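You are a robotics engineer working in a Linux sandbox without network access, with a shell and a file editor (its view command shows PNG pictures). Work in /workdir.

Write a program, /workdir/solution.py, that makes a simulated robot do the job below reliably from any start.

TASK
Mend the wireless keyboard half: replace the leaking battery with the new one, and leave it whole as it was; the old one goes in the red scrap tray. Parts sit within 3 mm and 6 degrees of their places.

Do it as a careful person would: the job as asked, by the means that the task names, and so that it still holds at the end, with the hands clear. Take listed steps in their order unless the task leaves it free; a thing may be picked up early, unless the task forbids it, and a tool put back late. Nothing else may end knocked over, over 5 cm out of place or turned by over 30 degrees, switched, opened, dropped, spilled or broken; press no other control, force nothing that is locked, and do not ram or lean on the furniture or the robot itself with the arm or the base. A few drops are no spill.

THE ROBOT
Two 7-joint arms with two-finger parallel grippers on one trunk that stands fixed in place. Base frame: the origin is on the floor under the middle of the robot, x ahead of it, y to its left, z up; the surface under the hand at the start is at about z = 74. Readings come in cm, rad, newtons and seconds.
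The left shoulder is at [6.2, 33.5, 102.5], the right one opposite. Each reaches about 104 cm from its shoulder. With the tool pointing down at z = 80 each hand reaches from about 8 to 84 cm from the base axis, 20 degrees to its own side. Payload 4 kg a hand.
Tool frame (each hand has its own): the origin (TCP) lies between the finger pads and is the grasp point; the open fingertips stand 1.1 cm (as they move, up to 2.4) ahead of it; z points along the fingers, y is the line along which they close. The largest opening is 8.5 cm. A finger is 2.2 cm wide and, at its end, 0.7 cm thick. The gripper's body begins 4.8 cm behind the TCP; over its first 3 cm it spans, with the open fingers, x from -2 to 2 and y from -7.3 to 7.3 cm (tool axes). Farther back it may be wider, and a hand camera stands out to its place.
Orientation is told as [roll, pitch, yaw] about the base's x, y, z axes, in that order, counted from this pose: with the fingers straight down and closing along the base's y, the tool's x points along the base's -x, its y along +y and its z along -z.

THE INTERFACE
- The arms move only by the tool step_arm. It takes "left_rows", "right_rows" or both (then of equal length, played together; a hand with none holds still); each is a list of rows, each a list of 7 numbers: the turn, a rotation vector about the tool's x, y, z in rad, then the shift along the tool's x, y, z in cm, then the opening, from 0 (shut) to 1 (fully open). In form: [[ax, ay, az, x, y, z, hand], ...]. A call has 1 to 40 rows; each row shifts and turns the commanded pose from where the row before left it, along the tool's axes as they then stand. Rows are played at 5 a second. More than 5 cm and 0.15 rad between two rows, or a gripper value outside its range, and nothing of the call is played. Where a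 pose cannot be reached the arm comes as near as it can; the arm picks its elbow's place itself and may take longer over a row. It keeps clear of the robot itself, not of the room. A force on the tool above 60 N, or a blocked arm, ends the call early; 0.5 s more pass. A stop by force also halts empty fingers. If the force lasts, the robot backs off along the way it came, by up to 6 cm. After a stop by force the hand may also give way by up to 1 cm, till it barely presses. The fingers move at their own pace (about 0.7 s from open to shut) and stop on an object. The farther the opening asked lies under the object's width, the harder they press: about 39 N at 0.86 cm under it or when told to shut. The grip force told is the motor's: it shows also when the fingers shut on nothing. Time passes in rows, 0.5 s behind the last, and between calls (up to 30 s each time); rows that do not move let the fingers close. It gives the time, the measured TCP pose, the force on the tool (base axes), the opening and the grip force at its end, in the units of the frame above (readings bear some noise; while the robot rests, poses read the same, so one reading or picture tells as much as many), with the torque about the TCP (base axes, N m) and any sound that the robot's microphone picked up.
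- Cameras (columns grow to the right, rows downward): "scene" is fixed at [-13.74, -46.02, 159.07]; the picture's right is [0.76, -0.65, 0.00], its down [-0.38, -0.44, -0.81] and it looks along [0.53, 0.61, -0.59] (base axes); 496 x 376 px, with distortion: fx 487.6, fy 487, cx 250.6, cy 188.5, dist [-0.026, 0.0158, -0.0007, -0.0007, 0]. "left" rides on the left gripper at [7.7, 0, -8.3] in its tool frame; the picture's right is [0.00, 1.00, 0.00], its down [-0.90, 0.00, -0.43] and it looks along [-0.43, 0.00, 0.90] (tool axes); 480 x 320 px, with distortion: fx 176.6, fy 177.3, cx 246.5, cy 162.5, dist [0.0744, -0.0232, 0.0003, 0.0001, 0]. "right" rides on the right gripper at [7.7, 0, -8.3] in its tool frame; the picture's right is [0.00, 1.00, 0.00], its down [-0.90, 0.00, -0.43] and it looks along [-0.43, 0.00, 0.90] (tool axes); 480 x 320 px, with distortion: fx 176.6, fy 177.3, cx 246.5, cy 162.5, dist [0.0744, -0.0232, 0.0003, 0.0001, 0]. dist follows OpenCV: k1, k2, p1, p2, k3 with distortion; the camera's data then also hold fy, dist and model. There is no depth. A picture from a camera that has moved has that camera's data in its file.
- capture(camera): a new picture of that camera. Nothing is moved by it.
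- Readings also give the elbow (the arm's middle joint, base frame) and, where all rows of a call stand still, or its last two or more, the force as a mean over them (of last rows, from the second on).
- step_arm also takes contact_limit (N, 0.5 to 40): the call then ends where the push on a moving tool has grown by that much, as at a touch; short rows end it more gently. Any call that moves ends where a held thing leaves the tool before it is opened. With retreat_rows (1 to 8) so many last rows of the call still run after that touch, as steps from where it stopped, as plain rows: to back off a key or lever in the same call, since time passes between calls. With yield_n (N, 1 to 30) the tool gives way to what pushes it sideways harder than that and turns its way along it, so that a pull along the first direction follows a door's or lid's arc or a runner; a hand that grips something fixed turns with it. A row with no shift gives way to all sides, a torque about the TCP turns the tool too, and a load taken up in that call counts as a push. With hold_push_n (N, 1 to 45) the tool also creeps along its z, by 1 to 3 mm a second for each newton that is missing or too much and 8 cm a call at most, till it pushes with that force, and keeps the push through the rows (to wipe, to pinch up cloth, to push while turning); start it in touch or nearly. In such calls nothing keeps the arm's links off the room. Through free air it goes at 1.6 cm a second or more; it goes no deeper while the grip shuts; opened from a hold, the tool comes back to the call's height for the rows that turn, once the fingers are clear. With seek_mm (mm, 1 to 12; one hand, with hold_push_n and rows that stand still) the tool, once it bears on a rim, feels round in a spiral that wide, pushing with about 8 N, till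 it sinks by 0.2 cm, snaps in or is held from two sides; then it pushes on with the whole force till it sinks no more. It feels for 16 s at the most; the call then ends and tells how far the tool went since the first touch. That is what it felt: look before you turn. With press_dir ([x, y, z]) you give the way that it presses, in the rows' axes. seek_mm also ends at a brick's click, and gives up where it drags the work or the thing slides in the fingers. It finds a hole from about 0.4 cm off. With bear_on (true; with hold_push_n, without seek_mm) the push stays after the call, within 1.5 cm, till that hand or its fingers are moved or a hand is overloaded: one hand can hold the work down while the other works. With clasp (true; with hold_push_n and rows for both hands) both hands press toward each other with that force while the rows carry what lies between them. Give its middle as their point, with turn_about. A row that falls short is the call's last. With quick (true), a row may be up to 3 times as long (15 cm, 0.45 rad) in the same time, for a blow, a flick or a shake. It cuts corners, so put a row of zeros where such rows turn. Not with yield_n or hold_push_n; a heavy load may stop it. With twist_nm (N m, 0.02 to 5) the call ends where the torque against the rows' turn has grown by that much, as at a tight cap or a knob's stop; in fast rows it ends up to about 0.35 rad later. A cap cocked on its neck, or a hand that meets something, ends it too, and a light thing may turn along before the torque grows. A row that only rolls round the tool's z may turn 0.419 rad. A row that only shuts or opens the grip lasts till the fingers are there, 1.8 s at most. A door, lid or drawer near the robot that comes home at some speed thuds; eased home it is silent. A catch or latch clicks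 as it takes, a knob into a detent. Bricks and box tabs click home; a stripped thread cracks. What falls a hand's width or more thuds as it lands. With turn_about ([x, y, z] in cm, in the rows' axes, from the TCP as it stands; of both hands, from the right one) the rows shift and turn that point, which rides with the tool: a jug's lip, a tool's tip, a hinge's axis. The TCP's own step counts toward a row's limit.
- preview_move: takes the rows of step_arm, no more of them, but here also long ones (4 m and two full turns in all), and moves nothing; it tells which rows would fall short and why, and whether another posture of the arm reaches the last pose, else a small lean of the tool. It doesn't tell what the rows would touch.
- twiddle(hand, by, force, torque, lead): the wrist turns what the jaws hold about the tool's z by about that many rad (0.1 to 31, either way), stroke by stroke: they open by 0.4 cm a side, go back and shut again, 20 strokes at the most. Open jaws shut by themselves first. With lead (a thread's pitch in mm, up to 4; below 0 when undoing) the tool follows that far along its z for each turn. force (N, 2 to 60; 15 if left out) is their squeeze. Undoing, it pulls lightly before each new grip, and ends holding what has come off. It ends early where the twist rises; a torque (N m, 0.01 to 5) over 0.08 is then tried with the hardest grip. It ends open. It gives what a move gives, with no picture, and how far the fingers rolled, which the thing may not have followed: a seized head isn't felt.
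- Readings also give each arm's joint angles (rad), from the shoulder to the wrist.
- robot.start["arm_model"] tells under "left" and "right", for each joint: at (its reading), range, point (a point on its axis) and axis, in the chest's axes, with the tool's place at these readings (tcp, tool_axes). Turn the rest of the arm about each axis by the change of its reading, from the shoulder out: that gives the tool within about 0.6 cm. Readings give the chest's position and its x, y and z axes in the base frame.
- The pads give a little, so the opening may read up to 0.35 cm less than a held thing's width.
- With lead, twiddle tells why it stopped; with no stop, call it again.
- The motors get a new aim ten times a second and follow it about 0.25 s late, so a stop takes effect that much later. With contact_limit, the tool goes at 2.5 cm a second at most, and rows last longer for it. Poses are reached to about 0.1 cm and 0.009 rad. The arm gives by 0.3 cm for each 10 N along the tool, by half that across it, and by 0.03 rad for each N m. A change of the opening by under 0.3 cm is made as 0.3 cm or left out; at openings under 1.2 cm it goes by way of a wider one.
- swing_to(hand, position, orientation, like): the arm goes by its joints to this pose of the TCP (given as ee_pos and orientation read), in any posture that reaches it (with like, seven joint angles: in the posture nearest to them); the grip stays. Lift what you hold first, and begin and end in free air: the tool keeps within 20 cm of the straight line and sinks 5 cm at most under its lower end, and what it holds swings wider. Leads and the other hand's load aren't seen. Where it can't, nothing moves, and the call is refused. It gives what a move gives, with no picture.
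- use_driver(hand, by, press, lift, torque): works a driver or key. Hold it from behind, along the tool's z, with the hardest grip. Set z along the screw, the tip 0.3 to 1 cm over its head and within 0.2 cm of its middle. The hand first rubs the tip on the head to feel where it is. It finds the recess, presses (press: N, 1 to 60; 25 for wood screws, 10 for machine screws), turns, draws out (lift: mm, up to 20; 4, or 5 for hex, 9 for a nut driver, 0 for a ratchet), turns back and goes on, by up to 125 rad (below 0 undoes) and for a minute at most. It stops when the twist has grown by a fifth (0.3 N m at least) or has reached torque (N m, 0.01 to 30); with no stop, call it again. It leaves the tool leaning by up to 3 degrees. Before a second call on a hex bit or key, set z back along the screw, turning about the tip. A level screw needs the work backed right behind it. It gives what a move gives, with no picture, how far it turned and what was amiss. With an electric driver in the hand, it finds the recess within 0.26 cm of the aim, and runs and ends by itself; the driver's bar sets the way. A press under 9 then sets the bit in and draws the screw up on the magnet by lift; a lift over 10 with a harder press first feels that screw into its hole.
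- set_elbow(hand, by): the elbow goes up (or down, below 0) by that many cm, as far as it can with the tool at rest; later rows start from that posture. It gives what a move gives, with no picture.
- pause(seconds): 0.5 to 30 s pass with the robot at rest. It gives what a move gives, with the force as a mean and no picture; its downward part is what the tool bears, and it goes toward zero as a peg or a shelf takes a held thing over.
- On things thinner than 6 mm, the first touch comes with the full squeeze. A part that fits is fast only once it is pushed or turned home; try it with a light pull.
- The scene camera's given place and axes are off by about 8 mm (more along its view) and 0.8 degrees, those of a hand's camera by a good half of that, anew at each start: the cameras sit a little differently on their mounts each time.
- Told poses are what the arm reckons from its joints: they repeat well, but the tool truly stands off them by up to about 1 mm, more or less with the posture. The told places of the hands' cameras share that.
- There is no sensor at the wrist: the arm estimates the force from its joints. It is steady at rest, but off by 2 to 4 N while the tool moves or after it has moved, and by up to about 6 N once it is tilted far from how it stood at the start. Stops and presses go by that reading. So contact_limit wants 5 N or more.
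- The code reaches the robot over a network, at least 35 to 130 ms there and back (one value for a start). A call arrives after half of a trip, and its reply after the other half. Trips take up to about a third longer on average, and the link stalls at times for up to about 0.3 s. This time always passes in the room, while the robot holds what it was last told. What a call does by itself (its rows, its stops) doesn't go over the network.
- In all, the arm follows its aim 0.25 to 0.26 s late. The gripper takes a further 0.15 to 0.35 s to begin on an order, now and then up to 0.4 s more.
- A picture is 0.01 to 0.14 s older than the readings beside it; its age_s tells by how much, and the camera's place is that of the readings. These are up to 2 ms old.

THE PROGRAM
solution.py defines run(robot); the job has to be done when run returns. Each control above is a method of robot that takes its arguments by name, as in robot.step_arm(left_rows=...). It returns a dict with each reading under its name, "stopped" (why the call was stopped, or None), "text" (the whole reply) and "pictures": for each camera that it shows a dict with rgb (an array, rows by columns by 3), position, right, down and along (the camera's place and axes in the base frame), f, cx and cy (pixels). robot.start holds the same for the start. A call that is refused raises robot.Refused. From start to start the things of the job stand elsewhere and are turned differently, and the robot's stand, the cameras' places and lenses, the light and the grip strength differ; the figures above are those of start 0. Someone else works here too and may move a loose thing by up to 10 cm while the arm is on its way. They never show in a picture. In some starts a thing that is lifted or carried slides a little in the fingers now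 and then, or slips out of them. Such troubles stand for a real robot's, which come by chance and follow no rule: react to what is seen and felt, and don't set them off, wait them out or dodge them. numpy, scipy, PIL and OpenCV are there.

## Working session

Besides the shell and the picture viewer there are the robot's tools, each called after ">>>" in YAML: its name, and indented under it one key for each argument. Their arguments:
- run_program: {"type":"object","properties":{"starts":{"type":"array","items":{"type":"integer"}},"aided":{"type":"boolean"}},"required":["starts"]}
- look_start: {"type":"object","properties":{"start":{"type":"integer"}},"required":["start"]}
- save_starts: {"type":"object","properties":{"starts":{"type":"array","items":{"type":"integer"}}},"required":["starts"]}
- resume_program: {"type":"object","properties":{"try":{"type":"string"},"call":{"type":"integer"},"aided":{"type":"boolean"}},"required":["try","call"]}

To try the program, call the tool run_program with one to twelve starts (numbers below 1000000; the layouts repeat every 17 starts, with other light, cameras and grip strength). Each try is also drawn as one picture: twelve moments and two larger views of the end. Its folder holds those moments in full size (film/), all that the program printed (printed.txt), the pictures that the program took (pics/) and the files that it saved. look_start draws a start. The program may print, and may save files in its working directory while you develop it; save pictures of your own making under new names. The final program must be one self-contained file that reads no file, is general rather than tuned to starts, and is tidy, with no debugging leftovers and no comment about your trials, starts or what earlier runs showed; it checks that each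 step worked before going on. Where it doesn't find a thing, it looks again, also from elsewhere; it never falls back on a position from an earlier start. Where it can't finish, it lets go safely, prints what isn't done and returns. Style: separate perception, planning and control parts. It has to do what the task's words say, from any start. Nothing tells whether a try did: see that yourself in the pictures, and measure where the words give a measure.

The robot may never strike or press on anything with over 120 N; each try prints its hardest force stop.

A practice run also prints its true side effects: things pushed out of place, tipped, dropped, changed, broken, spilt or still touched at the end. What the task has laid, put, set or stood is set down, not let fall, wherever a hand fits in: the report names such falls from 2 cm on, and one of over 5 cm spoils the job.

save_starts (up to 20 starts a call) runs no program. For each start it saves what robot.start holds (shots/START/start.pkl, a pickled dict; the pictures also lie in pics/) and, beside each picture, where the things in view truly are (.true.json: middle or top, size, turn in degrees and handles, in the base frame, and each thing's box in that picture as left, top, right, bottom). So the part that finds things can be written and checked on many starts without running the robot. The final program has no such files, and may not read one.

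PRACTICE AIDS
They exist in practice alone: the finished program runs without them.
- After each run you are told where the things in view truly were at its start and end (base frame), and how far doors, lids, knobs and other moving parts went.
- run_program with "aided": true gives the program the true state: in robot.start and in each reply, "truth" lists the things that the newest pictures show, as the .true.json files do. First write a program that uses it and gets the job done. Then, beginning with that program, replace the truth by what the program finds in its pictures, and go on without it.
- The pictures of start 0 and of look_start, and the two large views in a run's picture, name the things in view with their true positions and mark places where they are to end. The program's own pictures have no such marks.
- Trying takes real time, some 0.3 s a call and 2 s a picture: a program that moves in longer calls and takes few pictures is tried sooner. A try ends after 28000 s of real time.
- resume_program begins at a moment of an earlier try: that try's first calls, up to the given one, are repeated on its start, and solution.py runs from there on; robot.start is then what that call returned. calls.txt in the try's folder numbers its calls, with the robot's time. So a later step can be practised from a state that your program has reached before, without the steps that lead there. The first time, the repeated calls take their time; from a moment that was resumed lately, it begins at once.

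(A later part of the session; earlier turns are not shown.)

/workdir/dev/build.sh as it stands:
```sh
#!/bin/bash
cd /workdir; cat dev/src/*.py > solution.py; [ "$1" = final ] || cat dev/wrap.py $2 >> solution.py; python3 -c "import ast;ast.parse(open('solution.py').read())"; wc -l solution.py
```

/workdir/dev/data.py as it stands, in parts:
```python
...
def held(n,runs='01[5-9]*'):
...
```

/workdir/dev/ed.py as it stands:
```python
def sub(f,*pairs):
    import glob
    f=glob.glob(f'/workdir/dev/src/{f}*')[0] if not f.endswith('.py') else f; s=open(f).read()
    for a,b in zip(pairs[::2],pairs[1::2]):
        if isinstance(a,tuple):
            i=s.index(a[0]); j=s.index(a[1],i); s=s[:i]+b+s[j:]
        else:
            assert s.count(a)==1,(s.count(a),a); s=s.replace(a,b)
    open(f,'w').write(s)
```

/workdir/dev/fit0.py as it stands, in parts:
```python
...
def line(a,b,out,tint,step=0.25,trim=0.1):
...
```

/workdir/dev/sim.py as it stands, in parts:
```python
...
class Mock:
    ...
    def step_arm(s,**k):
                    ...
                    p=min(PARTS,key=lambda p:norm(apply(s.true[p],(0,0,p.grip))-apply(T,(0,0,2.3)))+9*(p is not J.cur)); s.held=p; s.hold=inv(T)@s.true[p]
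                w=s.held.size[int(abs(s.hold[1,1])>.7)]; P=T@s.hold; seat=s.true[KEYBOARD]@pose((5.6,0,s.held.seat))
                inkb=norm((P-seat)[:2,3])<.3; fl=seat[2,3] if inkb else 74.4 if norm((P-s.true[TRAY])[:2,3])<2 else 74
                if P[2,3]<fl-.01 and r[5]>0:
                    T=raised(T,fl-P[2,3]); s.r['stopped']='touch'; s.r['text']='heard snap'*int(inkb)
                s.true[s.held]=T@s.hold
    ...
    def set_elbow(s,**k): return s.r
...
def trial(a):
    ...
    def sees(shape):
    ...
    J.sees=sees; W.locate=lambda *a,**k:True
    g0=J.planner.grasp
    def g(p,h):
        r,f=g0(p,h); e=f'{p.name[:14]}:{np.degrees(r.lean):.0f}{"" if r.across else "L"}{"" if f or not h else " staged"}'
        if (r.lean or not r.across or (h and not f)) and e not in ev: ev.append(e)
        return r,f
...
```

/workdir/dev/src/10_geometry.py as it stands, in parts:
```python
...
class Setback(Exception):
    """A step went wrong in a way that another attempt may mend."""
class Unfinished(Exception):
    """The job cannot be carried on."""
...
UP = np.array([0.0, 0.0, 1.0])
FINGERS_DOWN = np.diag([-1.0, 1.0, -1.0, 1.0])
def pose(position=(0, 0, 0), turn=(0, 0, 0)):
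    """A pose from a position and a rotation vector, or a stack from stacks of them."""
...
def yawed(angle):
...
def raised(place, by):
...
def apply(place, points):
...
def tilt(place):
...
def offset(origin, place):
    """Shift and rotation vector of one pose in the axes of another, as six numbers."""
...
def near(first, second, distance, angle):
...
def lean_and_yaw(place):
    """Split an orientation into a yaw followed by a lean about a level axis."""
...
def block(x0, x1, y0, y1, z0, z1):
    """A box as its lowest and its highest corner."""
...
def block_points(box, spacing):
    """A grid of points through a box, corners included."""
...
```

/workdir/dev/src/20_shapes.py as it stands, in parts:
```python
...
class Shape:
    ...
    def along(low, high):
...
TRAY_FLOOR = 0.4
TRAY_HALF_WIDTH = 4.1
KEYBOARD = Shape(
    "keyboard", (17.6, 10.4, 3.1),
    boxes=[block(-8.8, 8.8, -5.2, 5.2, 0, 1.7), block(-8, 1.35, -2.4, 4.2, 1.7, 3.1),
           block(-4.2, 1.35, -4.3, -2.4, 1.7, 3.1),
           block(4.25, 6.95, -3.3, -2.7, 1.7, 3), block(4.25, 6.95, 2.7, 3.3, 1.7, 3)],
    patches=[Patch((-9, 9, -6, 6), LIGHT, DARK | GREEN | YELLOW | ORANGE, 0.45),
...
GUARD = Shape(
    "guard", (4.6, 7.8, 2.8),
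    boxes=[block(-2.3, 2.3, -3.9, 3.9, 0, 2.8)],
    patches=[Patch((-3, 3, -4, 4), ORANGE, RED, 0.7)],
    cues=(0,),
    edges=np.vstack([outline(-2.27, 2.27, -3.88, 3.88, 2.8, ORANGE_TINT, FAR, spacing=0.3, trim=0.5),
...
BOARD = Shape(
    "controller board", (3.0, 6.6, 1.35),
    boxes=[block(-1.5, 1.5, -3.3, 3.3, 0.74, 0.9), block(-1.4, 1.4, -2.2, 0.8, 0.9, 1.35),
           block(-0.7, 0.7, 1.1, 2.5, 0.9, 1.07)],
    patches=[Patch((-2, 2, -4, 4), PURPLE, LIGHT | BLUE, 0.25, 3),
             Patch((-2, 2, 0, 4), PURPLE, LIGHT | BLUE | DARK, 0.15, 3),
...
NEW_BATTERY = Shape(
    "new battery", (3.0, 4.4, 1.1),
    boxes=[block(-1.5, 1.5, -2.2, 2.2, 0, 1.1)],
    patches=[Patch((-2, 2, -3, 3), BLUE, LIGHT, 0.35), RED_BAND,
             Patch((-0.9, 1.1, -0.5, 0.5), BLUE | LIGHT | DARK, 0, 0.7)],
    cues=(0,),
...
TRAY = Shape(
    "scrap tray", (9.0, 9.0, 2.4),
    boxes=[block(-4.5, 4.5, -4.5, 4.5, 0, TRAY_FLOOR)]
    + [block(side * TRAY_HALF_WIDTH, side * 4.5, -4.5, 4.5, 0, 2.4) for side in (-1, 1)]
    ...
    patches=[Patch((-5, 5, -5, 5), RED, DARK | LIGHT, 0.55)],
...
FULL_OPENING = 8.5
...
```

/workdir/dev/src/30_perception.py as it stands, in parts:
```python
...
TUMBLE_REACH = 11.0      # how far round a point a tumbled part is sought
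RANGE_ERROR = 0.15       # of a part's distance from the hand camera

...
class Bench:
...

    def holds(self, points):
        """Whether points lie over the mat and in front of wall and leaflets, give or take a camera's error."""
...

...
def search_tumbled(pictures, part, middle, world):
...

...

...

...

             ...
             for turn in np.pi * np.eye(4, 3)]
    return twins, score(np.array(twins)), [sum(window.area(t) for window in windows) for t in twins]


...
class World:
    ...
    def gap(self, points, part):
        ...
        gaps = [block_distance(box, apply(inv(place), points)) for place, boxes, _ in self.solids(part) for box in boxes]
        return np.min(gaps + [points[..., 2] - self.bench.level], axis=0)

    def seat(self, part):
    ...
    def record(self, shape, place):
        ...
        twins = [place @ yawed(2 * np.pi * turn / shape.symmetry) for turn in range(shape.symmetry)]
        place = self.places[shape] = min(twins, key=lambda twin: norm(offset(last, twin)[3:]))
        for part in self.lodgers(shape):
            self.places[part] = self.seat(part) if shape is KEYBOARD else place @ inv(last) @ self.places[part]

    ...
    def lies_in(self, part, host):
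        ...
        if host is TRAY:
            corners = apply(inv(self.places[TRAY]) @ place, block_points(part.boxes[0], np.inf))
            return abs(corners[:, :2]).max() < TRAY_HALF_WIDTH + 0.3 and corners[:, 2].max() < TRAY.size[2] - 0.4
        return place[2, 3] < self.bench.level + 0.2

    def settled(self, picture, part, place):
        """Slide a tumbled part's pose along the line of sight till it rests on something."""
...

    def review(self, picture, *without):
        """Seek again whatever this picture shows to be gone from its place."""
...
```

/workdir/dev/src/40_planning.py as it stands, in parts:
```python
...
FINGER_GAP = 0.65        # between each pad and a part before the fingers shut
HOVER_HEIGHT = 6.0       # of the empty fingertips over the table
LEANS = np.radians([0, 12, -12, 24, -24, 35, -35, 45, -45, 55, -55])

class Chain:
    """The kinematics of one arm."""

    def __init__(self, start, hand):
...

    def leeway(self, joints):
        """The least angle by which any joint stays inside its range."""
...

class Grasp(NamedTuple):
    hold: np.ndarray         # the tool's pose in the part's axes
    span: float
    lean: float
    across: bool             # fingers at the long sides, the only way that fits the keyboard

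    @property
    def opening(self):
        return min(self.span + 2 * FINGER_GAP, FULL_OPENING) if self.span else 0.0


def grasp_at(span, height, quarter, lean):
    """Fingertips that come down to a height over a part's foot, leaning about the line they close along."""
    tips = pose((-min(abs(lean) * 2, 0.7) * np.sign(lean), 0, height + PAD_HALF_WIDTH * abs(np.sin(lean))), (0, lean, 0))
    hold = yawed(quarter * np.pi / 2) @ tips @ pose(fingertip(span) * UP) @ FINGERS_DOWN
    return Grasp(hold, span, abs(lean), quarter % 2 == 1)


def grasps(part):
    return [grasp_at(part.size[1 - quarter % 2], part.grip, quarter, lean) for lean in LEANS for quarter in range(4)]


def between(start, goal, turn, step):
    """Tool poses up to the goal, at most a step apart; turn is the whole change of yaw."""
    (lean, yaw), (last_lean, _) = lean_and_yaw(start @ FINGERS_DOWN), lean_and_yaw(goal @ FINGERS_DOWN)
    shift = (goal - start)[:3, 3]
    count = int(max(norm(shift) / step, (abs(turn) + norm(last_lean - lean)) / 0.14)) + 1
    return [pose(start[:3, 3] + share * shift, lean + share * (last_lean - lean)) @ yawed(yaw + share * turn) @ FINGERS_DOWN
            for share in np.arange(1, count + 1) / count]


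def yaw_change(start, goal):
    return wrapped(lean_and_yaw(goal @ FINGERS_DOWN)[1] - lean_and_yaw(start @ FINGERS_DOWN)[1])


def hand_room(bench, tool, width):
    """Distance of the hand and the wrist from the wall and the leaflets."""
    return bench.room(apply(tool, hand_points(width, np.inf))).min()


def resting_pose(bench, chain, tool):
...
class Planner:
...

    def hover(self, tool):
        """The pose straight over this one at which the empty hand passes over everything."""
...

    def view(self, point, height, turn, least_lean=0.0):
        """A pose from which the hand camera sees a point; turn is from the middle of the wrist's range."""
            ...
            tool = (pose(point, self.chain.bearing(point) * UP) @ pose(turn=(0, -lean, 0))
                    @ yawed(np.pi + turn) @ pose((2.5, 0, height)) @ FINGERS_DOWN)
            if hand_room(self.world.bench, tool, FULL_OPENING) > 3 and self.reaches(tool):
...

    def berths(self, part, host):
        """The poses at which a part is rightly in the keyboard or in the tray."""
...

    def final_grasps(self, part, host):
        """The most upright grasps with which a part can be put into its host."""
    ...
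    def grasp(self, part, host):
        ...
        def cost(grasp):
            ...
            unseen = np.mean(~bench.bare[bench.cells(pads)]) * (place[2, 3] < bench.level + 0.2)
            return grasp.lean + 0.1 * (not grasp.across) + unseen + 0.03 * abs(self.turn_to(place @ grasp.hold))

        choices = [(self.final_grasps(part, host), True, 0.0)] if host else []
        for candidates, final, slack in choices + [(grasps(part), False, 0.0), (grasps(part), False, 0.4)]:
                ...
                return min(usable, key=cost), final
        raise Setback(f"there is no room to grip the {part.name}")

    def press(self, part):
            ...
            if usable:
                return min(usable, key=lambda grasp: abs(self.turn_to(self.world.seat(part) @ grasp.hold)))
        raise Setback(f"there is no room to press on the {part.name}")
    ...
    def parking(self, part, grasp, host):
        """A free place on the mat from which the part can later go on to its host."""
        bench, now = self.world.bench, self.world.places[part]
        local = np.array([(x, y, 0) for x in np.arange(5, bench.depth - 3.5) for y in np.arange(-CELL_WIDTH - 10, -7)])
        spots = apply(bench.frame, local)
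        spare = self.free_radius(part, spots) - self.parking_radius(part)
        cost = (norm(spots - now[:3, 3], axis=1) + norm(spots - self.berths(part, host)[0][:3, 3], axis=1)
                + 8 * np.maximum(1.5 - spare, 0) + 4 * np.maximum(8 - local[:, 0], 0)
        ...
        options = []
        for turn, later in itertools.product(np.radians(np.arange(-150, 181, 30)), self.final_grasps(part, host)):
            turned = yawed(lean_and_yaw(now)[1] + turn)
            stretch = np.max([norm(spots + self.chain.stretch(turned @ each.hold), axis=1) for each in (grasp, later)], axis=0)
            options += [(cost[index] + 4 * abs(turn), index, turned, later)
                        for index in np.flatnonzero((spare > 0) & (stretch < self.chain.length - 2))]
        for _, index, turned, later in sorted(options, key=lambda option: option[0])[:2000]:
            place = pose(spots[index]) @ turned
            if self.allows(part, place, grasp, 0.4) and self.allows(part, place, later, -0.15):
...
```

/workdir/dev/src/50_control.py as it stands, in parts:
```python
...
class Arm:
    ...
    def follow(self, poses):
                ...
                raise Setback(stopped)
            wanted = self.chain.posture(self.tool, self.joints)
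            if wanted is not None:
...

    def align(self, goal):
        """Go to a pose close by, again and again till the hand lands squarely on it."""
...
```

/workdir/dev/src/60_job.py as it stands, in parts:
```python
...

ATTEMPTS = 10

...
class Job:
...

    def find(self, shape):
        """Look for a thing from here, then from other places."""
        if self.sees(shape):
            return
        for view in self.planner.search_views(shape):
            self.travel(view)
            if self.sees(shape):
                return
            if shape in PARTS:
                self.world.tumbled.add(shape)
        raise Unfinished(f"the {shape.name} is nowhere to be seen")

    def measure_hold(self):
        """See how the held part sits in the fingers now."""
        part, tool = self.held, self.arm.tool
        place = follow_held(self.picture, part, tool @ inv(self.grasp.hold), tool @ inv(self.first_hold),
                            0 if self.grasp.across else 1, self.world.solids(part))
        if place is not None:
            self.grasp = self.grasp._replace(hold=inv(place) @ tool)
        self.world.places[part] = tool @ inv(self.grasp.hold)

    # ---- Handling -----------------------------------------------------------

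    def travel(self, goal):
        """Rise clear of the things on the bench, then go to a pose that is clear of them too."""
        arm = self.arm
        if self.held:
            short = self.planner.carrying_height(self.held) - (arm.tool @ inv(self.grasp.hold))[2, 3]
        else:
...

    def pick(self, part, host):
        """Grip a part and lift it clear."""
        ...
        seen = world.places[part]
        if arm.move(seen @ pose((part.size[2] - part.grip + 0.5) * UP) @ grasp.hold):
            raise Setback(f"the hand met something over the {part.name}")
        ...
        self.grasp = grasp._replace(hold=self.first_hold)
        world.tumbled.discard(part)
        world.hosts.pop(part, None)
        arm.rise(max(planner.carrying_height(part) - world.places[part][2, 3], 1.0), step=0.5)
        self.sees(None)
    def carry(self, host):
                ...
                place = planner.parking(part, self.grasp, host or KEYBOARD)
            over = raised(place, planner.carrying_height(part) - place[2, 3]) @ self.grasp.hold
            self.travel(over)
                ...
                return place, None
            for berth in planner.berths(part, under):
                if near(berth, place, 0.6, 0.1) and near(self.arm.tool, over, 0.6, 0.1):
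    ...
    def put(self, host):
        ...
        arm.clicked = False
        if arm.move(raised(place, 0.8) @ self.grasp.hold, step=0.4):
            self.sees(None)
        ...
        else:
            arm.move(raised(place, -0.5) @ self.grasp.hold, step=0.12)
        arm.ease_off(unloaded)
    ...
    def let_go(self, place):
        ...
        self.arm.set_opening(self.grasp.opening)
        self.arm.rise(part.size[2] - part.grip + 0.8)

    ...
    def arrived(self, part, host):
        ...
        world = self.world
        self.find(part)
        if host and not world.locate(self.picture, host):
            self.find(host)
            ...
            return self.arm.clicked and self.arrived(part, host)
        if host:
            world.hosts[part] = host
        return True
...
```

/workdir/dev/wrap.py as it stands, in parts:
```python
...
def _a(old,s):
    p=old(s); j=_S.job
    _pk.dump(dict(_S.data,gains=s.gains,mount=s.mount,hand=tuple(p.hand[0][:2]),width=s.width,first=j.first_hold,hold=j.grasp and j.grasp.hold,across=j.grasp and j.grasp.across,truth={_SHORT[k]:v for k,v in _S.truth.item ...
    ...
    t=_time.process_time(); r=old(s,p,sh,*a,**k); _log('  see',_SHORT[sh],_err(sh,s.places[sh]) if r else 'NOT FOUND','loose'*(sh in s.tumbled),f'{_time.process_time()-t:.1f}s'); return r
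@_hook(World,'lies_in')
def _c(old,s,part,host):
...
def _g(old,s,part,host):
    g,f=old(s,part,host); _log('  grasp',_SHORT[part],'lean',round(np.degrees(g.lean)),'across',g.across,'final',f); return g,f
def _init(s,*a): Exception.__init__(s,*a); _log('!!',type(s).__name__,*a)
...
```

```bash
cd /workdir/dev; python3 - <<'E'
from ed import sub
sub('30',
'''RANGE_ERROR = 0.15 ''','''LEAST_EVIDENCE = 0.25    # colour score that a tumbled part has to reach for each pixel
FOREIGN_HEIGHT = 3.5     # of the things beyond the yellow line
RANGE_ERROR = 0.15 ''',
'''    def holds(self, points):''','''    def foreign(self, points):
        """Whether points lie over something beyond the yellow line."""
        return (apply(inv(self.frame), points)[..., 1] < -CELL_WIDTH - 1) & ~self.bare[self.cells(points)]

    def holds(self, points):''',
'''    return twins, score(np.array(twins)), [sum(window.area(t) for window in windows) for t in twins]
''','''    if part is GUARD:
        # Its colours are the same from above and from below; only the slots tell its top.
        twins.sort(key=tilt)
        supports = [fit_edges(picture, part, twins[0], twins[0], HELD, solids)[1] for picture in pictures]
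        twins = twins[:2] if max(supports) > 0.4 * len(part.edges) else twins[2:]
    scores = score(np.array(twins))
    place = twins[np.argmax(scores)]
    return place if scores.max() > LEAST_EVIDENCE * max(sum(window.area(place) for window in windows), 300) else None
''',
'''        return np.min(gaps + [points[..., 2] - self.bench.level], axis=0)
''','''        return np.min(gaps + [points[..., 2] - self.bench.level - FOREIGN_HEIGHT * self.bench.foreign(points)], axis=0)

    def top(self, part):
        """The height of the tallest thing but this part."""
        tops = [shape.corners(place)[:, 2].max() for shape, place in self.places.items() if shape is not part]
        return max(tops + [self.bench.level + KEYBOARD.size[2]])
''',
'''apply(inv(self.places[TRAY]) @ place, block_points(part.boxes[0], np.inf))
            return abs(corners[:, :2]).max() < TRAY_HALF_WIDTH + 0.3 and corners[:, 2].max() < TRAY.size[2] - 0.4
        return place[2, 3] < self.bench.level + 0.2
''','''part.corners(inv(self.places[TRAY]) @ place)
            return abs(corners[:, :2]).max() < TRAY_HALF_WIDTH + 0.3 and np.sort(corners[:, 2])[3] < TRAY_FLOOR + 0.8
        return place[2, 3] < self.bench.level + 0.25 and tilt(place) < 0.2
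''',
('    def settled(','    def review('),'''    def window(self, picture, shape, bench=None):
        return Window(picture, shape, self.places[shape][:3, 3], norm(shape.size[:2]) / 2, self.solids(shape), bench)

    def locate(self, picture, shape):
        """Find a thing in a picture, where it was or anywhere else, and note its pose.

        Of a tumbled part one picture tells only whether it is still there.
        """
        place = self.places.get(shape)
        if shape in self.tumbled:
            window = self.window(picture, shape, self.bench)
            return window.scores(place[None])[0] > LEAST_EVIDENCE * window.area(place) - 30
        freedom = STANDING if shape is KEYBOARD else LYING
        if place is not None:
            expected = self.levelled(place) if shape is KEYBOARD else place
            fitted, support = follow(picture, shape, expected, freedom, self.solids(shape))
            place = fitted if support and near(expected, fitted, 0.7, 0.3) else None
        if place is None:
            place = search(picture, shape, self.bench, freedom, self.solids(shape, *self.lodgers(shape)))
        if place is not None:
            self.record(shape, place)
        return place is not None

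    def locate_tumbled(self, pictures, part, middle):
        """Find a part in whatever pose round a point, and note whether it has tumbled."""
        place = search_tumbled(pictures, part, middle, self)
        if place is not None:
            self.record(part, place)
            if self.lies_in(part, None):
                self.record(part, self.levelled(place))
                self.tumbled.discard(part)
        return place is not None

''',
'''            place = self.places[shape]
            window = Window(picture, shape, place[:3, 3], norm(shape.size[:2]) / 2, self.solids(shape))
            if window.verdict(place) is False:''','''            if self.window(picture, shape).verdict(self.places[shape]) is False:''')

sub('40',
('HOVER_HEIGHT = ','\n\nclass Chain'),'''NARROW_GAP = 0.3         # the same where there is little room
LEANS = np.radians([0, 12, -12, 24, -24, 35, -35, 45, -45, 55, -55])
''',
'''    def leeway(self''','''    def elbow_astray(self, joints):
        """Whether the elbow leans toward the wall."""
        elbow, wrist = self.forward(joints)[1][[3, 5]] - self.shoulder
        return elbow @ np.cross(wrist, UP) < 0

    def leeway(self''',
('class Grasp(','def hand_room('),'''class Grasp(NamedTuple):
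    hold: np.ndarray         # the tool's pose in the part's axes
    span: float
    stance: np.ndarray       # the part's pose when this grasp has set it down at the origin
    lean: float              # of the tool in that stance
    gap: float = FINGER_GAP

    @property
    def closing_axis(self):
        return np.argmax(abs(self.hold[:3, 1]))

    @property
    def across(self):
        """Whether the fingers are at the long sides, the only way that fits the keyboard."""
        return self.closing_axis == 0

    @property
    def opening(self):
        return min(self.span + 2 * self.gap, FULL_OPENING) if self.span else 0.0


def grasp_at(span, height, quarter, lean, shift=0.0, stance=np.eye(4)):
    """Fingertips that come down to a height over the table, leaning about the line they close along."""
    tips = pose((shift - np.clip(2 * lean, -0.7, 0.7), 0, height + PAD_HALF_WIDTH * abs(np.sin(lean))), (0, lean, 0))
    hold = inv(stance) @ yawed(quarter * np.pi / 2) @ tips @ pose(fingertip(span) * UP) @ FINGERS_DOWN
    return Grasp(hold, span, stance, abs(lean))


def grasps(part):
    """Grasps at the middle of an upright part, the least leaning first."""
    return [grasp_at(part.size[1 - quarter % 2], part.grip, quarter, lean) for lean in LEANS for quarter in range(4)]


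@functools.cache
def makeshift_grasps(part):
    """Grasps all over a part, for setting it down on any of its faces, each with its firmness from 0 to 1."""
    body, found = block_points(part.boxes[0], 0.2), []
    for turn in np.pi / 2 * np.array([(0, 0, 0), (0, 1, 0), (0, -1, 0), (1, 0, 0), (-1, 0, 0), (0, 2, 0)]):
        corners = part.corners(part.turned(turn))
        stance, size = raised(part.turned(turn), -corners[:, 2].min()), np.ptp(corners, axis=0).round(2)
        for quarter, lean, share, height in itertools.product(range(4), LEANS, np.linspace(-0.5, 0.5, 7),
                                                              np.arange(0.35, size[2] - 0.5, max(0.6, size[2] / 7))):
            grasp = grasp_at(size[1 - quarter % 2], height, quarter, lean, share * size[quarter % 2], stance)
            x, _, z = apply(inv(grasp.hold), body).T
            depth = fingertip(grasp.span) - z
            padded = (abs(x) < PAD_HALF_WIDTH) & (depth > 0)
            if padded.any() and depth[abs(x) < 2].max() < 4.3 and lowest(stance @ grasp.hold, grasp.span) > 0.3:
                found.append((grasp, min(depth[padded].max(), np.ptp(x[padded]) / 2, 1)))
    return [(grasp, firmness) for grasp, firmness in found if firmness > 0.25]


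def lowest(tool, width):
    return apply(tool, hand_points(width, np.inf))[:, 2].min()


def ranked_grasps(part, place, turn_up):
    """Makeshift grasps for a part at this pose over the table; if it is to be turned up, those that do most for that first."""
    def cost(grasp, firmness):
        tool = place @ grasp.hold
        spare = FULL_OPENING - grasp.span
        return (tilt(tool @ FINGERS_DOWN) ** 2 + grasp.lean ** 2 + abs(tool[2, 1]) - 2 * firmness + 0.3 / spare
                + 0.1 * norm(apply(grasp.hold, fingertip(grasp.span) * UP)[:2]) + 0.05 * part.corners(grasp.stance)[:, 2].max()
                + 3 * turn_up * tilt(grasp.stance))

    usable = [entry for entry in makeshift_grasps(part)
              if tilt(entry[0].stance) < tilt(place) + np.pi / 4 and lowest(place @ entry[0].hold, entry[0].span) > 0.15]
    return [grasp for grasp, _ in sorted(usable, key=lambda entry: cost(*entry))]


def backed_off(part, tool, grasp, by):
    """The tool's pose with the fingers drawn up off a part that lies between them."""
    way = UP - tool[2, 1] * tool[:3, 1]
    way /= norm(way)
    overlap = (part.corners(tool @ inv(grasp.hold)) @ way).max() - (apply(tool, hand_points(grasp.span, np.inf)) @ way).min()
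    return pose((overlap + by) * way) @ tool


''',
('    def hover(self','    def view(self'),'''    def hover(self, tool, part=None, grasp=None):
        """The pose straight over this one at which the hand, with the part that it holds, passes over everything."""
        if part is None:
            return raised(tool, self.world.top(None) + 2.9 - lowest(tool, 0.0))
        low = min(lowest(tool, grasp.span), part.corners(tool @ inv(grasp.hold))[:, 2].min())
        return raised(tool, self.world.top(part) + 0.9 - low)

    def posture(self, tool):
        joints = self.chain.posture(tool, self.arm.joints)
        if joints is None:
            raise Setback("a pose is out of reach")
        return joints

    def roll_to(self, goal):
        return abs(self.posture(goal)[6] - self.arm.joints[6])

    def leg(self, start, goal):
        """Poses along a straight line, turned as the joints would turn them between its ends."""
        first, last = self.posture(start), self.posture(goal)
        count = int(max(norm((goal - start)[:3, 3]) / 3, abs(last - first).sum() / 0.14)) + 2
        poses = np.array([self.chain.forward(joints)[0] for joints in np.linspace(first, last, count)])
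        poses[:, :3, 3] = np.linspace(start[:3, 3], goal[:3, 3], count)
        return [*poses[1:-1], goal]

    def route(self, goal):
        """Poses from the hand to a goal; it steps away from wall and leaflets where it needs room to turn."""
        bench, start = self.world.bench, self.arm.aim
        direct = self.leg(start, goal)
        room = [hand_room(bench, tool, self.arm.width) for tool in [start] + direct]
        if min(room) > min(room[0], room[-1], 2 * WALL_MARGIN) - 0.2:
            return direct

        def in_the_open(tool):
            spot = np.minimum(apply(inv(bench.frame), tool[:3, 3]), (bench.depth - 6, -13, np.inf))
            return pose(apply(bench.frame, spot) - tool[:3, 3]) @ tool

        stops = start, in_the_open(start), in_the_open(goal), goal
        return [tool for ends in itertools.pairwise(stops) for tool in self.leg(*ends)]

''',
'def view(self, point, height, turn, least_lean=0.0):','def view(self, point, height, turn, least_lean=0.0, aside=0.0):',
'pose((2.5, 0, height))','pose((2.5, aside, height))',
('    def berths(self','    def final_grasps('),'''    def rounds(self, part):
        """Points round which to look for a tumbled part, its last place first, each with views from all sides."""
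        bench, last = self.world.bench, self.world.levelled(self.world.places[part])[:3, 3]
        spots = apply(bench.frame, [(x, y, 0) for x in (7, bench.depth - 8) for y in np.linspace(-10, -CELL_WIDTH - 4, 4)])
        for spot in sorted([last, *spots], key=lambda spot: norm(spot - last)):
            views = (self.view(spot, 10.5, turn, aside=aside) for turn in (-1.5, 1.5) for aside in (8, -8))
            yield spot, [view for view in views if view is not None]

    def berths(self, part, host, grasp):
        """The poses at which a part is rightly in the keyboard or in the tray."""
        if host is KEYBOARD:
            return [self.world.seat(part)] * int(grasp.across)
        if host is TRAY:
            return [self.world.places[TRAY] @ pose(TRAY_FLOOR * UP, quarter * np.pi / 2 * UP) @ grasp.stance
                    for quarter in range(4)]
        return []

    def berth(self, part, host, grasp, slack=0.0):
        """The berth that this grasp can serve with the least turn, or None."""
        usable = [place for place in self.berths(part, host, grasp) if self.allows(part, place, grasp, slack)]
        return min(usable, key=lambda place: self.roll_to(place @ grasp.hold), default=None)

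''',
'0.03 * abs(self.turn_to(place @ grasp.hold))','0.03 * self.roll_to(place @ grasp.hold)',
('        choices = [(self.final','        raise Setback(f"there is no room to grip'),'''        if part not in self.world.tumbled:
            for candidates, final in ((self.final_grasps(part, host) if host else [], True), (grasps(part), False)):
                usable = [grasp for grasp in candidates
                          if (grasp.across or part not in self.world.hosts) and self.allows(part, place, grasp)]
                if usable:
                    return min(usable, key=cost), final
        makeshifts = ranked_grasps(part, raised(place, -bench.level), turn_up=host is not TRAY)
        for gap, slack in ((FINGER_GAP, 0.0), (NARROW_GAP, 0.0), (NARROW_GAP, 0.4)):
            for grasp in makeshifts:
                if self.allows(part, place, grasp._replace(gap=gap), slack):
                    return grasp._replace(gap=gap), host is TRAY
''',
'abs(self.turn_to(self.world.seat(part) @ grasp.hold))','self.roll_to(self.world.seat(part) @ grasp.hold)',
'norm(spots - self.berths(part, host)[0][:3, 3], axis=1)','norm(spots - goal[:3, 3], axis=1)',
'''        bench, now = self.world.bench, self.world.places[part]
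''','''        bench, now = self.world.bench, self.world.places[part]
        goal = self.world.seat(part) if host is KEYBOARD else self.world.places[host]
        onward = ranked_grasps(part, grasp.stance, True)[:8] if tilt(grasp.stance) > 0.1 else self.final_grasps(part, host)
''',
'''np.radians(np.arange(-150, 181, 30)), self.final_grasps(part, host)):
            turned = yawed(lean_and_yaw(now)[1] + turn)
''','''np.radians(np.arange(-150, 181, 30)), onward):
            turned = yawed(lean_and_yaw(now @ inv(grasp.stance))[1] + turn) @ grasp.stance
''',
'''        for _, index, turned, later in sorted(options, key=lambda option: option[0])[:2000]:
''','''        options.sort(key=lambda option: option[0])
        # All of the best options are tried, and ever fewer of the worse ones.
        for rank in np.unique(np.geomspace(1, len(options) + 1, 5000).astype(int))[:-1]:
            _, index, turned, later = options[rank - 1]
''')

sub('50',
('            wanted = self.chain.posture(self.tool','    def align('),'''            self._tend_elbow()

    def _tend_elbow(self):
        here, wanted = self.aim, self.chain.posture(self.tool, self.joints)
        aloft = self.chain.posture(raised(here, 12), self.joints)
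        if wanted is None:
            return
        drift = self.chain.forward(wanted)[1][3] - self.chain.forward(self.joints)[1][3]
        if self.chain.elbow_astray(self.joints) and aloft is not None:
            self.rise(12, step=3)
            self.swing(aloft)
            self.move(here, step=3, guarded=False)
        elif norm(drift) > 3 and abs(drift[2]) > 1:
            self._note(self.robot.set_elbow(hand=self.hand, by=float(drift[2])), here)

    def move(self, goal, step=1.0, guarded=True):
        """Go straight to a pose nearby. Returns whether the hand met something on the way."""
        way = offset(self.aim, goal)
        count = min(int(max(norm(way[:3]) / step, norm(way[3:]) / 0.14)) + 1, 40)
        shares = np.arange(1, count + 1)[:, None] / count
        options = {"contact_limit": TOUCH_FORCE} if guarded else {}
        return bool(self._play(list(self.aim @ pose(shares * way[:3], shares * way[3:])), **options))

''')

sub('60',
'ATTEMPTS = 10','ATTEMPTS = 14',
('    def find(self','    def measure_hold('),'''    def find(self, shape):
        """Look for a thing from here, then from other places."""
        if self.sees(shape):
            return
        if shape not in self.world.tumbled:
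            for view in self.planner.search_views(shape):
                self.travel(view)
                if self.sees(shape):
                    return
        if shape not in PARTS or shape not in self.world.places:
            raise Unfinished(f"the {shape.name} is nowhere to be seen")
        self.find_tumbled(shape)

    def find_tumbled(self, part):
        """Look from all sides for a part that may lie anyhow."""
        self.world.tumbled.add(part)
        for middle, views in self.planner.rounds(part):
            pictures = []
            for view in views:
                self.travel(view)
                self.sees(None)
                pictures.append(self.picture)
            if len(pictures) > 1 and self.world.locate_tumbled(pictures, part, middle):
                return
        raise Unfinished(f"the {part.name} is nowhere to be seen")

''',
'''                            0 if self.grasp.across else 1, self.world.solids(part))
        if place is not None:''','''                            self.grasp.closing_axis, self.world.solids(part))
        if place is not None and part not in self.world.tumbled:''',
('        arm = self.arm\n        if self.held:\n            short','    def pick('),'''        def lack(tool):
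            return max((self.planner.hover(tool, self.held, self.grasp) - tool)[2, 3], 0)

        if lack(self.arm.tool) > 0.25:
            self.arm.rise(lack(self.arm.tool))
        self.arm.follow([raised(tool, lack(tool)) for tool in self.planner.route(goal)])

''',
'seen @ pose((part.size[2] - part.grip + 0.5) * UP) @ grasp.hold','backed_off(part, seen @ grasp.hold, grasp, 0.5)',
'        world.tumbled.discard(part)\n','',
'max(planner.carrying_height(part) - world.places[part][2, 3], 1.0)','max((planner.hover(arm.tool, part, self.grasp) - arm.tool)[2, 3], 1.0)',
'raised(place, planner.carrying_height(part) - place[2, 3]) @ self.grasp.hold','planner.hover(place @ self.grasp.hold, part, self.grasp)',
'planner.berths(part, under):','planner.berths(part, under, self.grasp):',
'raised(place, 0.8) @ self.grasp.hold','raised(place, 0.8 if under is KEYBOARD else 1.3) @ self.grasp.hold',
'raised(place, -0.5) @ self.grasp.hold, step=0.12','raised(place, -1.0) @ self.grasp.hold, step=0.12',
'self.arm.rise(part.size[2] - part.grip + 0.8)','self.arm.move(backed_off(part, self.arm.aim, self.grasp, 0.8), guarded=False)',
('        self.find(part)\n        if host and not','        if host:\n            world.hosts'),'''        if part not in world.tumbled:
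            self.find(part)
        if part in world.tumbled:
            self.find_tumbled(part)
        if host and not world.locate(self.picture, host):
            self.find(host)
        if not (world.lies_in(part, host) or world.lies_in(part, None) or part in world.tumbled):
            self.find_tumbled(part)
        if not world.lies_in(part, host):
            return False
        if host is KEYBOARD and part.clicks and not self.arm.clicked:
            self.press(part)
            return self.arm.clicked and self.arrived(part, host)
''')
sub('wrap.py',
"@_hook(World,'lies_in')","""@_hook(World,'locate_tumbled')
def _bt(old,s,ps,sh,m):
    t=_time.process_time(); _pk.dump(dict(pics=[p.n for p in ps],part=_SHORT[sh],middle=m,seen=s.bench.seen.astype(np.uint8)),open(f't{_S.n:03d}.pkl','wb')); r=old(s,ps,sh,m); P=s.places[sh]; T=_S.truth.get(sh)
    _log('!! TUMBLED',_SHORT[sh],(f"{sh.corners(P).mean(0)-(T['centre'] if T else 0)} tilt {np.degrees(tilt(P)):.0f} true {T and T['tilt']}") if r else 'NOT FOUND',f'{_time.process_time()-t:.0f}s'); return r
@_hook(World,'lies_in')""",
"p=old(s); j=_S.job","p=old(s); j=_S.job; p.n=_S.n",
"'across',g.across,","'axis',g.closing_axis,'stance',round(np.degrees(tilt(g.stance))),'tool',round(np.degrees(tilt(s.world.places[part]@g.hold@FINGERS_DOWN))),'gap',g.gap,")
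E
export OMP_NUM_THREADS=1 OPENBLAS_NUM_THREADS=1; ./build.sh; time python3 sim.py 'range(17)' '[0]'
```

```text
1732 solution.py
0.0 ok room 1.0 lee 0.44 n 112 3s ['new battery:12L staged']
1.0 ok room 1.2 lee 0.36 n 109 3s ['new battery:35L staged']
2.0 ok room 1.3 lee 0.48 n 109 4s ['new battery:0 staged']
3.0 ok room 1.3 lee 0.34 n 99 2s []
4.0 ok room 2.6 lee 0.31 n 92 2s []
5.0 ok room 4.8 lee 0.47 n 120 4s ['new battery:35L staged']
6.0 ok room 2.0 lee 0.33 n 121 3s ['new battery:12L staged']
7.0 ok room 1.8 lee 0.33 n 96 2s []
8.0 ok room 1.7 lee 0.39 n 116 3s ['new battery:0L staged']
9.0 ok room 1.7 lee 0.31 n 96 2s []
10.0 ok room 4.0 lee 0.32 n 97 3s []
11.0 ok room 4.4 lee 0.49 n 95 2s []
12.0 ok room 3.0 lee 0.41 n 100 3s []
13.0 ok room 2.4 lee 0.34 n 96 3s []
14.0 ok room 1.9 lee 0.31 n 99 2s []
15.0 ok room 1.2 lee 0.38 n 111 2s ['new battery:45 staged']
16.0 ok room 2.9 lee 0.41 n 95 3s []
real	0m29.430s
user	0m54.439s
sys	0m0.321s
```

```bash
cd /workdir/dev; python3 - <<'E'
from ed import sub
sub('sim.py',
"w=s.held.size[int(abs(s.hold[1,1])>.7)]","w=s.held.size[np.argmax(abs(s.hold[1,:3]))]",
"if P[2,3]<fl-.01 and r[5]>0:\n                    T=raised(T,fl-P[2,3])","lo=s.held.corners(P)[:,2].min()\n                if lo<fl-.01 and r[5]>0:\n                    T=raised(T,fl-lo)",
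"    g0=J.planner.grasp\n","""    def ft(part):
        W.tumbled.add(part); mid,vs=next(J.planner.rounds(part))
        if len(vs)<4: ev.append(f'{len(vs)} views')
        for v in vs: J.travel(v)
        sees(None)
        if W.lies_in(part,None): W.tumbled.discard(part)
    J.find_tumbled=ft; put0=J.put; victim=[PARTS[seed%4]] if seed>=100 else []
    if victim: mover=None
    def put(host):
        if J.held in victim:
            p=victim.pop(); tn=np.pi/2*np.array([(0,1,0),(0,-1,0),(0,2,0),(0,2,0),(1,0,0)][rng.integers(5)]); S=p.turned(tn); S=raised(S,-p.corners(S)[:,2].min())
            while 1:
                P=pose(W.levelled(W.seat(p))[:3,3]+(*rng.uniform(-12,12,2),0),rng.uniform(0,7)*UP)@S
                pts=apply(P,block_points(block(-p.size[0]/2,p.size[0]/2,-p.size[1]/2,p.size[1]/2,0,p.size[2]),.7)); pts[:,2]=75
                if 0.05<W.gap(pts,p).min() and b.bare[b.cells(pts)].all(): break
            M.true[p]=P; M.held=None; J.arm.load=0; J.arm.opening=1; ev.append(f'drop {p.name[:5]} {np.degrees(tilt(S)):.0f} gap {W.gap(pts,p).min():.1f}'); raise Dropped('x')
        return put0(host)
    J.put=put
    g0=J.planner.grasp
""",
"""e=f'{p.name[:14]}:{np.degrees(r.lean):.0f}{"" if r.across else "L"}{"" if f or not h else " staged"}'
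        if (r.lean or not r.across or (h and not f)) and e not in ev: ev.append(e)""",
"""e=f'{p.name[:3]}:{np.degrees(tilt(W.places[p]@r.hold@FINGERS_DOWN)):.0f}/{np.degrees(r.lean):.0f}{"xyz"[r.closing_axis]}>{np.degrees(tilt(r.stance)):.0f}'+'n'*(r.gap<.5)
        if (r.lean or not r.across or (h and not f) or p in W.tumbled): ev.append(e)""",
"s {ev}'","s {\" \".join(ev)}'")
E
export OMP_NUM_THREADS=1 OPENBLAS_NUM_THREADS=1; time python3 sim.py '[3,4,5,10,11,12,14]' 'range(100,108)' | cut -c1-200
```

```text
3.100 ok room 1.3 lee 0.26 n 150 7s drop guard 90 gap 0.1 gua:45/45y>0 gua:45/45y>0
3.101 FAIL the controller board did not end in its place room 5.0 lee 0.34 n 363 9s drop contr 180 gap 0.4 con:0/0x>180 con:0/0x>180 con:0/0x>180 con:0/0x>180 con:0/0x>180 con:0/0x>180 con:0/0x>180 co
3.102 ok room 1.3 lee 0.31 n 137 3s drop leaki 90 gap 0.6 lea:0/0z>90 lea:0/0z>90
3.103 FAIL the new battery did not end in its place room 1.3 lee 0.33 n 404 12s drop new b 180 gap 1.0 2 views new:0/0x>180 new:0/0x>180 new:0/0x>180 new:0/0x>180 new:0/0x>180 new:0/0x>180 new:0/0x>18
3.104 ok room 1.3 lee 0.23 n 148 3s drop guard 90 gap 1.0 gua:45/45y>0 gua:45/45y>0
3.105 FAIL the controller board did not end in its place room 2.4 lee 0.34 n 363 9s drop contr 180 gap 0.8 con:0/0x>180 con:0/0x>180 con:0/0x>180 con:0/0x>180 con:0/0x>180 con:0/0x>180 con:0/0x>180 co
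3.106 ok room 1.3 lee 0.34 n 138 3s drop leaki 90 gap 0.4 lea:0/0z>90 lea:0/0z>90
3.107 FAIL the new battery did not end in its place room 1.0 lee 0.33 n 404 12s drop new b 180 gap 0.4 2 views new:0/0y>180 new:0/0y>180 new:0/0y>180 new:0/0y>180 new:0/0y>180 new:0/0y>180 new:0/0y>18
4.100 ok room 2.6 lee 0.31 n 181 15s drop guard 180 gap 0.5 gua:45/45x>90 gua:45/45x>90 gua:45/45x>0 gua:45/45x>0
4.101 ok room 0.9 lee 0.31 n 168 13s drop contr 90 gap 1.0 con:0/0z>90 con:0/0z>90 con:66/24x>0 con:66/24x>0
4.102 ok room 2.6 lee 0.31 n 125 3s drop leaki 90 gap 0.3 lea:0/0z>90 lea:0/0z>90
4.103 FAIL the new battery did not end in its place room 1.5 lee 0.31 n 381 11s drop new b 180 gap 1.0 3 views new:0/0x>180 new:0/0x>180 3 views new:0/0x>180 new:0/0x>180 3 views new:0/0x>180 new:0/0x
4.104 ok room 2.0 lee 0.31 n 206 11s drop guard 180 gap 1.0 gua:0/0x>180 gua:0/0x>180 gua:45/45x>90 gua:45/45x>90 gua:45/45x>0 gua:45/45x>0
4.105 ok room 2.6 lee 0.31 n 171 4s drop contr 90 gap 0.2 con:0/0z>90 con:0/0z>90 con:55/35x>0 con:55/35x>0
4.106 ok room 2.6 lee 0.31 n 128 2s drop leaki 180 gap 1.0 lea:0/0x>180 lea:0/0x>180
4.107 ok room 1.1 lee 0.31 n 150 3s drop new b 90 gap 1.0 3 views new:35/55y>0 new:35/55y>0
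5.100 ok room 4.8 lee 0.21 n 209 5s drop guard 180 gap 1.0 gua:45/45x>90 gua:45/45x>90 gua:45/45x>0 gua:45/45x>0 new:35/35y>0 new:35/35y>0
5.101 ok room 2.6 lee -9.00 n 200 6s drop contr 90 gap 0.9 con:12/12z>90 con:12/12z>90 con:55/35y>0 con:55/35y>0 new:35/35y>0 new:35/35y>0
5.102 ok room 3.7 lee 0.47 n 156 4s drop leaki 180 gap 1.0 lea:12/12x>180 lea:12/12x>180 new:35/35y>0 new:35/35y>0
5.103 FAIL the new battery did not end in its place room 4.8 lee 0.36 n 408 17s new:35/35y>0 new:35/35y>0 drop new b 180 gap 0.8 new:12/12y>180n new:12/12y>180n new:0/0x>180 new:0/0x>180 new:0/0x>180 
5.104 ok room 4.8 lee 0.07 n 199 7s drop guard 90 gap 1.0 gua:0/0z>90 gua:0/0z>90 gua:35/55y>0 gua:35/55y>0 new:35/35y>0 new:35/35y>0
5.105 ok room 1.5 lee 0.18 n 196 5s drop contr 90 gap 0.3 con:0/0z>90 con:0/0z>90 con:45/45y>0 con:45/45y>0 new:35/35y>0 new:35/35y>0
5.106 ok room 3.2 lee 0.32 n 158 4s drop leaki 180 gap 1.0 lea:0/0y>180 lea:0/0y>180 new:35/35y>0 new:35/35y>0
5.107 FAIL the new battery does not stay where it is seen room 4.8 lee 0.29 n 433 32s new:35/35y>0 new:35/35y>0 drop new b 180 gap 1.0 new:12/12y>180 new:12/12x>180 new:12/12y>180 new:12/12x>180 new:1
10.100 ok room 4.0 lee 0.19 n 179 7s drop guard 90 gap 1.0 gua:0/0x>90 gua:0/0x>90 gua:45/45x>0 gua:45/45x>0
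10.101 ok room 0.3 lee 0.32 n 173 5s drop contr 90 gap 1.0 con:0/0z>90 con:0/0z>90 con:55/35y>0 con:55/35y>0
10.102 ok room 4.0 lee 0.32 n 138 4s drop leaki 90 gap 0.2 lea:0/0z>90 lea:0/0z>90
10.103 ok room 2.7 lee 0.20 n 150 3s drop new b 90 gap 1.0 new:55/35y>0 new:55/35y>0
10.104 ok room 1.1 lee 0.32 n 190 17s drop guard 180 gap 1.0 gua:35/55x>90 gua:35/55x>90 gua:45/45x>0 gua:45/45x>0
10.105 FAIL the controller board did not end in its place room 3.4 lee 0.32 n 392 8s drop contr 180 gap 1.0 con:0/0y>180 con:0/0y>180 con:0/0x>180 con:0/0x>180 con:0/0x>180 con:0/0x>180 con:0/0x>180 c
10.106 ok room 4.0 lee 0.32 n 139 3s drop leaki 180 gap 0.1 lea:12/12x>180 lea:12/12x>180
10.107 FAIL the new battery did not end in its place room 3.9 lee 0.32 n 408 11s drop new b 180 gap 0.7 new:0/0x>180 new:0/0x>180 new:0/0x>180 new:0/0x>180 new:0/0x>180 new:0/0x>180 new:0/0x>180 new:0
11.100 ok room 4.4 lee 0.17 n 191 5s drop guard 180 gap 1.0 gua:45/45x>90 gua:45/45x>90 gua:45/45x>90 gua:45/45x>0 gua:45/45x>0 gua:45/45x>0
11.101 FAIL the controller board did not end in its place room 4.4 lee 0.37 n 370 9s drop contr 180 gap 1.0 con:0/0x>180 con:0/0x>180 con:0/0x>180 con:0/0x>180 con:0/0x>180 con:0/0x>180 con:0/0x>180 c
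11.102 ok room 4.4 lee 0.49 n 131 3s drop leaki 90 gap 0.3 lea:0/0z>90 lea:0/0z>90
11.103 FAIL the new battery did not end in its place room 2.9 lee 0.41 n 378 10s drop new b 180 gap 1.0 new:0/0x>180 new:0/0x>180 new:0/0x>180 new:0/0x>180 new:0/0x>180 new:0/0x>180 new:0/0x>180 new:0
11.104 ok room 2.1 lee -5.00 n 188 11s drop guard 180 gap 0.2 gua:35/55y>90 gua:35/55y>90 gua:35/55y>0 gua:35/55y>0 3 views
11.105 ok room 4.4 lee 0.42 n 152 4s drop contr 90 gap 1.0 con:45/45y>0 con:45/45y>0
11.106 ok room 1.1 lee 0.34 n 131 3s drop leaki 90 gap 1.0 lea:24/24y>90 lea:24/24y>90
11.107 ok room 1.4 lee 0.27 n 184 7s drop new b 90 gap 1.0 new:0/0z>90 new:0/0z>90 new:45/45y>0 new:45/45y>0
12.100 ok room -0.4 lee 0.31 n 151 3s drop guard 90 gap 1.0 gua:35/55y>0 gua:35/55y>0
12.101 ok room 2.3 lee 0.41 n 183 6s drop contr 90 gap 0.3 con:12/12z>90 con:12/12z>90 con:66/24y>0 con:66/24y>0
12.102 ok room 3.0 lee 0.41 n 138 3s drop leaki 90 gap 1.0 lea:0/0z>90 lea:0/0z>90
12.103 FAIL the new battery did not end in its place room 1.2 lee 0.41 n 410 11s drop new b 180 gap 0.1 new:12/12x>180 new:12/12x>180 new:0/0x>180 new:0/0x>180 new:0/0x>180 new:0/0x>180 new:0/0x>180 n
12.104 ok room 0.8 lee 0.22 n 192 5s drop guard 180 gap 1.0 gua:45/45x>90 gua:45/45x>90 gua:45/45x>90 gua:45/45x>0 gua:45/45x>0 gua:45/45x>0
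12.105 ok room 1.3 lee 0.22 n 190 8s drop contr 90 gap 0.5 con:24/24z>90 con:24/24z>90 con:45/45y>0 con:45/45y>0
12.106 ok room 3.0 lee 0.41 n 139 3s drop leaki 180 gap 0.7 lea:0/0y>180 lea:0/0y>180
12.107 FAIL the new battery did not end in its place room 2.2 lee 0.41 n 417 11s drop new b 180 gap 1.0 new:0/0x>180 new:0/0x>180 new:0/0x>180 new:0/0x>180 new:0/0x>180 new:0/0x>180 new:0/0x>180 new:0
14.100 ok room 1.9 lee 0.18 n 189 4s drop guard 180 gap 1.0 gua:45/45x>90 gua:45/45x>90 gua:45/45x>0 gua:45/45x>0
14.101 FAIL the controller board did not end in its place room 2.8 lee 0.31 n 275 8s drop contr 180 gap 0.5 con:0/0x>180 con:0/0x>180 2 views con:0/0x>180 con:0/0x>180 2 views con:0/0x>180 con:0/0x>18
14.102 ok room 2.5 lee 0.31 n 132 3s drop leaki 90 gap 0.6 lea:12/12z>90 lea:12/12z>90
14.103 ok room -8.3 lee 0.19 n 185 14s drop new b 90 gap 1.0 new:0/0z>90 new:0/0z>90 3 views new:45/45y>0 new:45/45y>0
14.104 ok room 1.9 lee 0.30 n 189 5s drop guard 90 gap 0.9 gua:0/0z>90 gua:0/0z>90 gua:45/45y>0 gua:45/45y>0
14.105 ok room 1.1 lee 0.31 n 152 4s drop contr 90 gap 0.7 con:35/55y>0 con:35/55y>0
14.106 ok room 2.5 lee 0.31 n 136 3s drop leaki 90 gap 1.0 lea:0/0z>90 lea:0/0z>90
14.107 ok room 1.9 lee 0.31 n 182 4s drop new b 90 gap 1.0 new:0/0z>90 new:0/0z>90 new:45/45y>0 new:45/45y>0
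real	3m35.748s
user	7m4.353s
sys	0m0.509s
```

```bash
cd /workdir/dev; export OMP_NUM_THREADS=1 OPENBLAS_NUM_THREADS=1; python3 - <<'E'
exec(open('lib.py').read())
for p in (NEW_BATTERY,BOARD):
    t=time.time(); print(len(makeshift_grasps(p)),time.time()-t)
    S=p.turned((0,np.pi,0)); F={id(g):f for g,f in makeshift_grasps(p)}
    R=ranked_grasps(p,S,True); print(len(R),sum(tilt(g.stance)<2 for g in R))
    for g in R[:3]: print(np.degrees([tilt(g.stance),g.lean]),g.closing_axis,F[id(g)],lowest(S@g.hold,g.span))
    c=[(round(float(lowest(S@g.hold,g.span)),2),round(f,2),round(np.degrees(g.lean))) for g,f in makeshift_grasps(p) if abs(tilt(g.stance)-1.57)<.1]
    print(sorted(set(c))[-5:])
E
```

```text
6332 0.7620034217834473
280 0
[180.   0.] 0 0.7500000238418585 0.34999989541639875
[180.   0.] 0 0.7500000238418585 0.34999989541639875
[180.   0.] 1 0.7500000238418585 0.3500000585466192
[(-0.23, np.float64(0.46), 55), (-0.23, np.float64(0.47), 55), (-0.23, np.float64(0.8), 55), (-0.23, np.float64(0.86), 55), (-0.23, 1, 55)]
4818 0.6768894195556641
56 0
[180.   0.] 0 0.2600000143051151 0.34999989541639875
[180.   0.] 0 0.2600000143051151 0.34999989541639875
[180.   0.] 1 0.2600000143051151 0.34999992382428813
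[(-0.13, np.float64(0.48), 45), (0.02, np.float64(0.43), 55), (0.02, np.float64(0.44), 55), (0.02, np.float64(0.48), 55), (0.02, np.float64(0.51), 55)]
```

```bash
cd /workdir/dev; python3 - <<'E'
from ed import sub
sub('40',
'(shift - np.clip(2 * lean, -0.7, 0.7), 0,','(shift, 0,',
'''    return [grasp_at(part.size[1 - quarter % 2], part.grip, quarter, lean) for lean in LEANS for quarter in range(4)]''',
'''    return [grasp_at(part.size[1 - quarter % 2], part.grip, quarter, lean, np.clip(-2 * lean, -0.7, 0.7))
            for lean in LEANS for quarter in range(4)]''',
'np.linspace(-0.5, 0.5, 7)','np.linspace(-0.6, 0.6, 9)',
('    def route(self','    def view(self'),'''    def passable(self, poses):
        """Whether the arm can follow these poses and keep off the wall and the leaflets."""
        room = [hand_room(self.world.bench, tool, self.arm.width) for tool in [self.arm.aim] + poses]
        return (min(room) > min(room[0], room[-1], 2 * WALL_MARGIN) - 0.2
                and all(self.reaches(tool, leeway=0.1) for tool in poses))

    def route(self, goal):
        """Poses from the hand to a goal; it steps away from wall and leaflets where it needs room to turn."""
        bench, start = self.world.bench, self.arm.aim

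        def in_the_open(tool):
            spot = np.minimum(apply(inv(bench.frame), tool[:3, 3]), (bench.depth - 6, -13, np.inf))
            return pose(apply(bench.frame, spot) - tool[:3, 3]) @ tool

        hubs = [self.view(bench.over(0.55, 0), 12, turn) for turn in (0, -1.5, 1.5)]
        hubs = [[]] + [[hub] for hub in hubs if hub is not None]
        for hub, aside in itertools.product(hubs, (False, True)):
            stops = [start] + aside * [in_the_open(start)] + hub + aside * [in_the_open(goal)] + [goal]
            if all(self.reaches(tool, leeway=0.1) for tool in stops[1:]):
                poses = [tool for ends in itertools.pairwise(stops) for tool in self.leg(*ends)]
                if self.passable(poses):
                    return poses
        raise Setback("the hand has no way to where it is needed")

''')
sub('sim.py',"p in W.tumbled): ev.append(e)","p in W.tumbled) and ev[-1:]!=[e]: ev.append(e)")
E
export OMP_NUM_THREADS=1 OPENBLAS_NUM_THREADS=1; time python3 sim.py '[3,4,5,10,11,12,14]' 'range(100,108)' | sed 's/ room//; s/ lee//; s/drop //' | cut -c1-150
```

```text
Still running in the background as job /tmp/bash_jobs.1000/4a94617cbdc9 (pid 4638).
```

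```bash
cat /tmp/bash_jobs.1000/4a94617cbdc9/stdout | tail -5; ps aux | grep sim.py | head; which py-spy
```

```text
agent     4667  0.0  0.0   4320  2700 ?        S    04:00   0:00 grep sim.pywhich: no py-spy in (/usr/local/sbin:/usr/local/bin:/usr/sbin:/usr/bin:/sbin:/bin)
```

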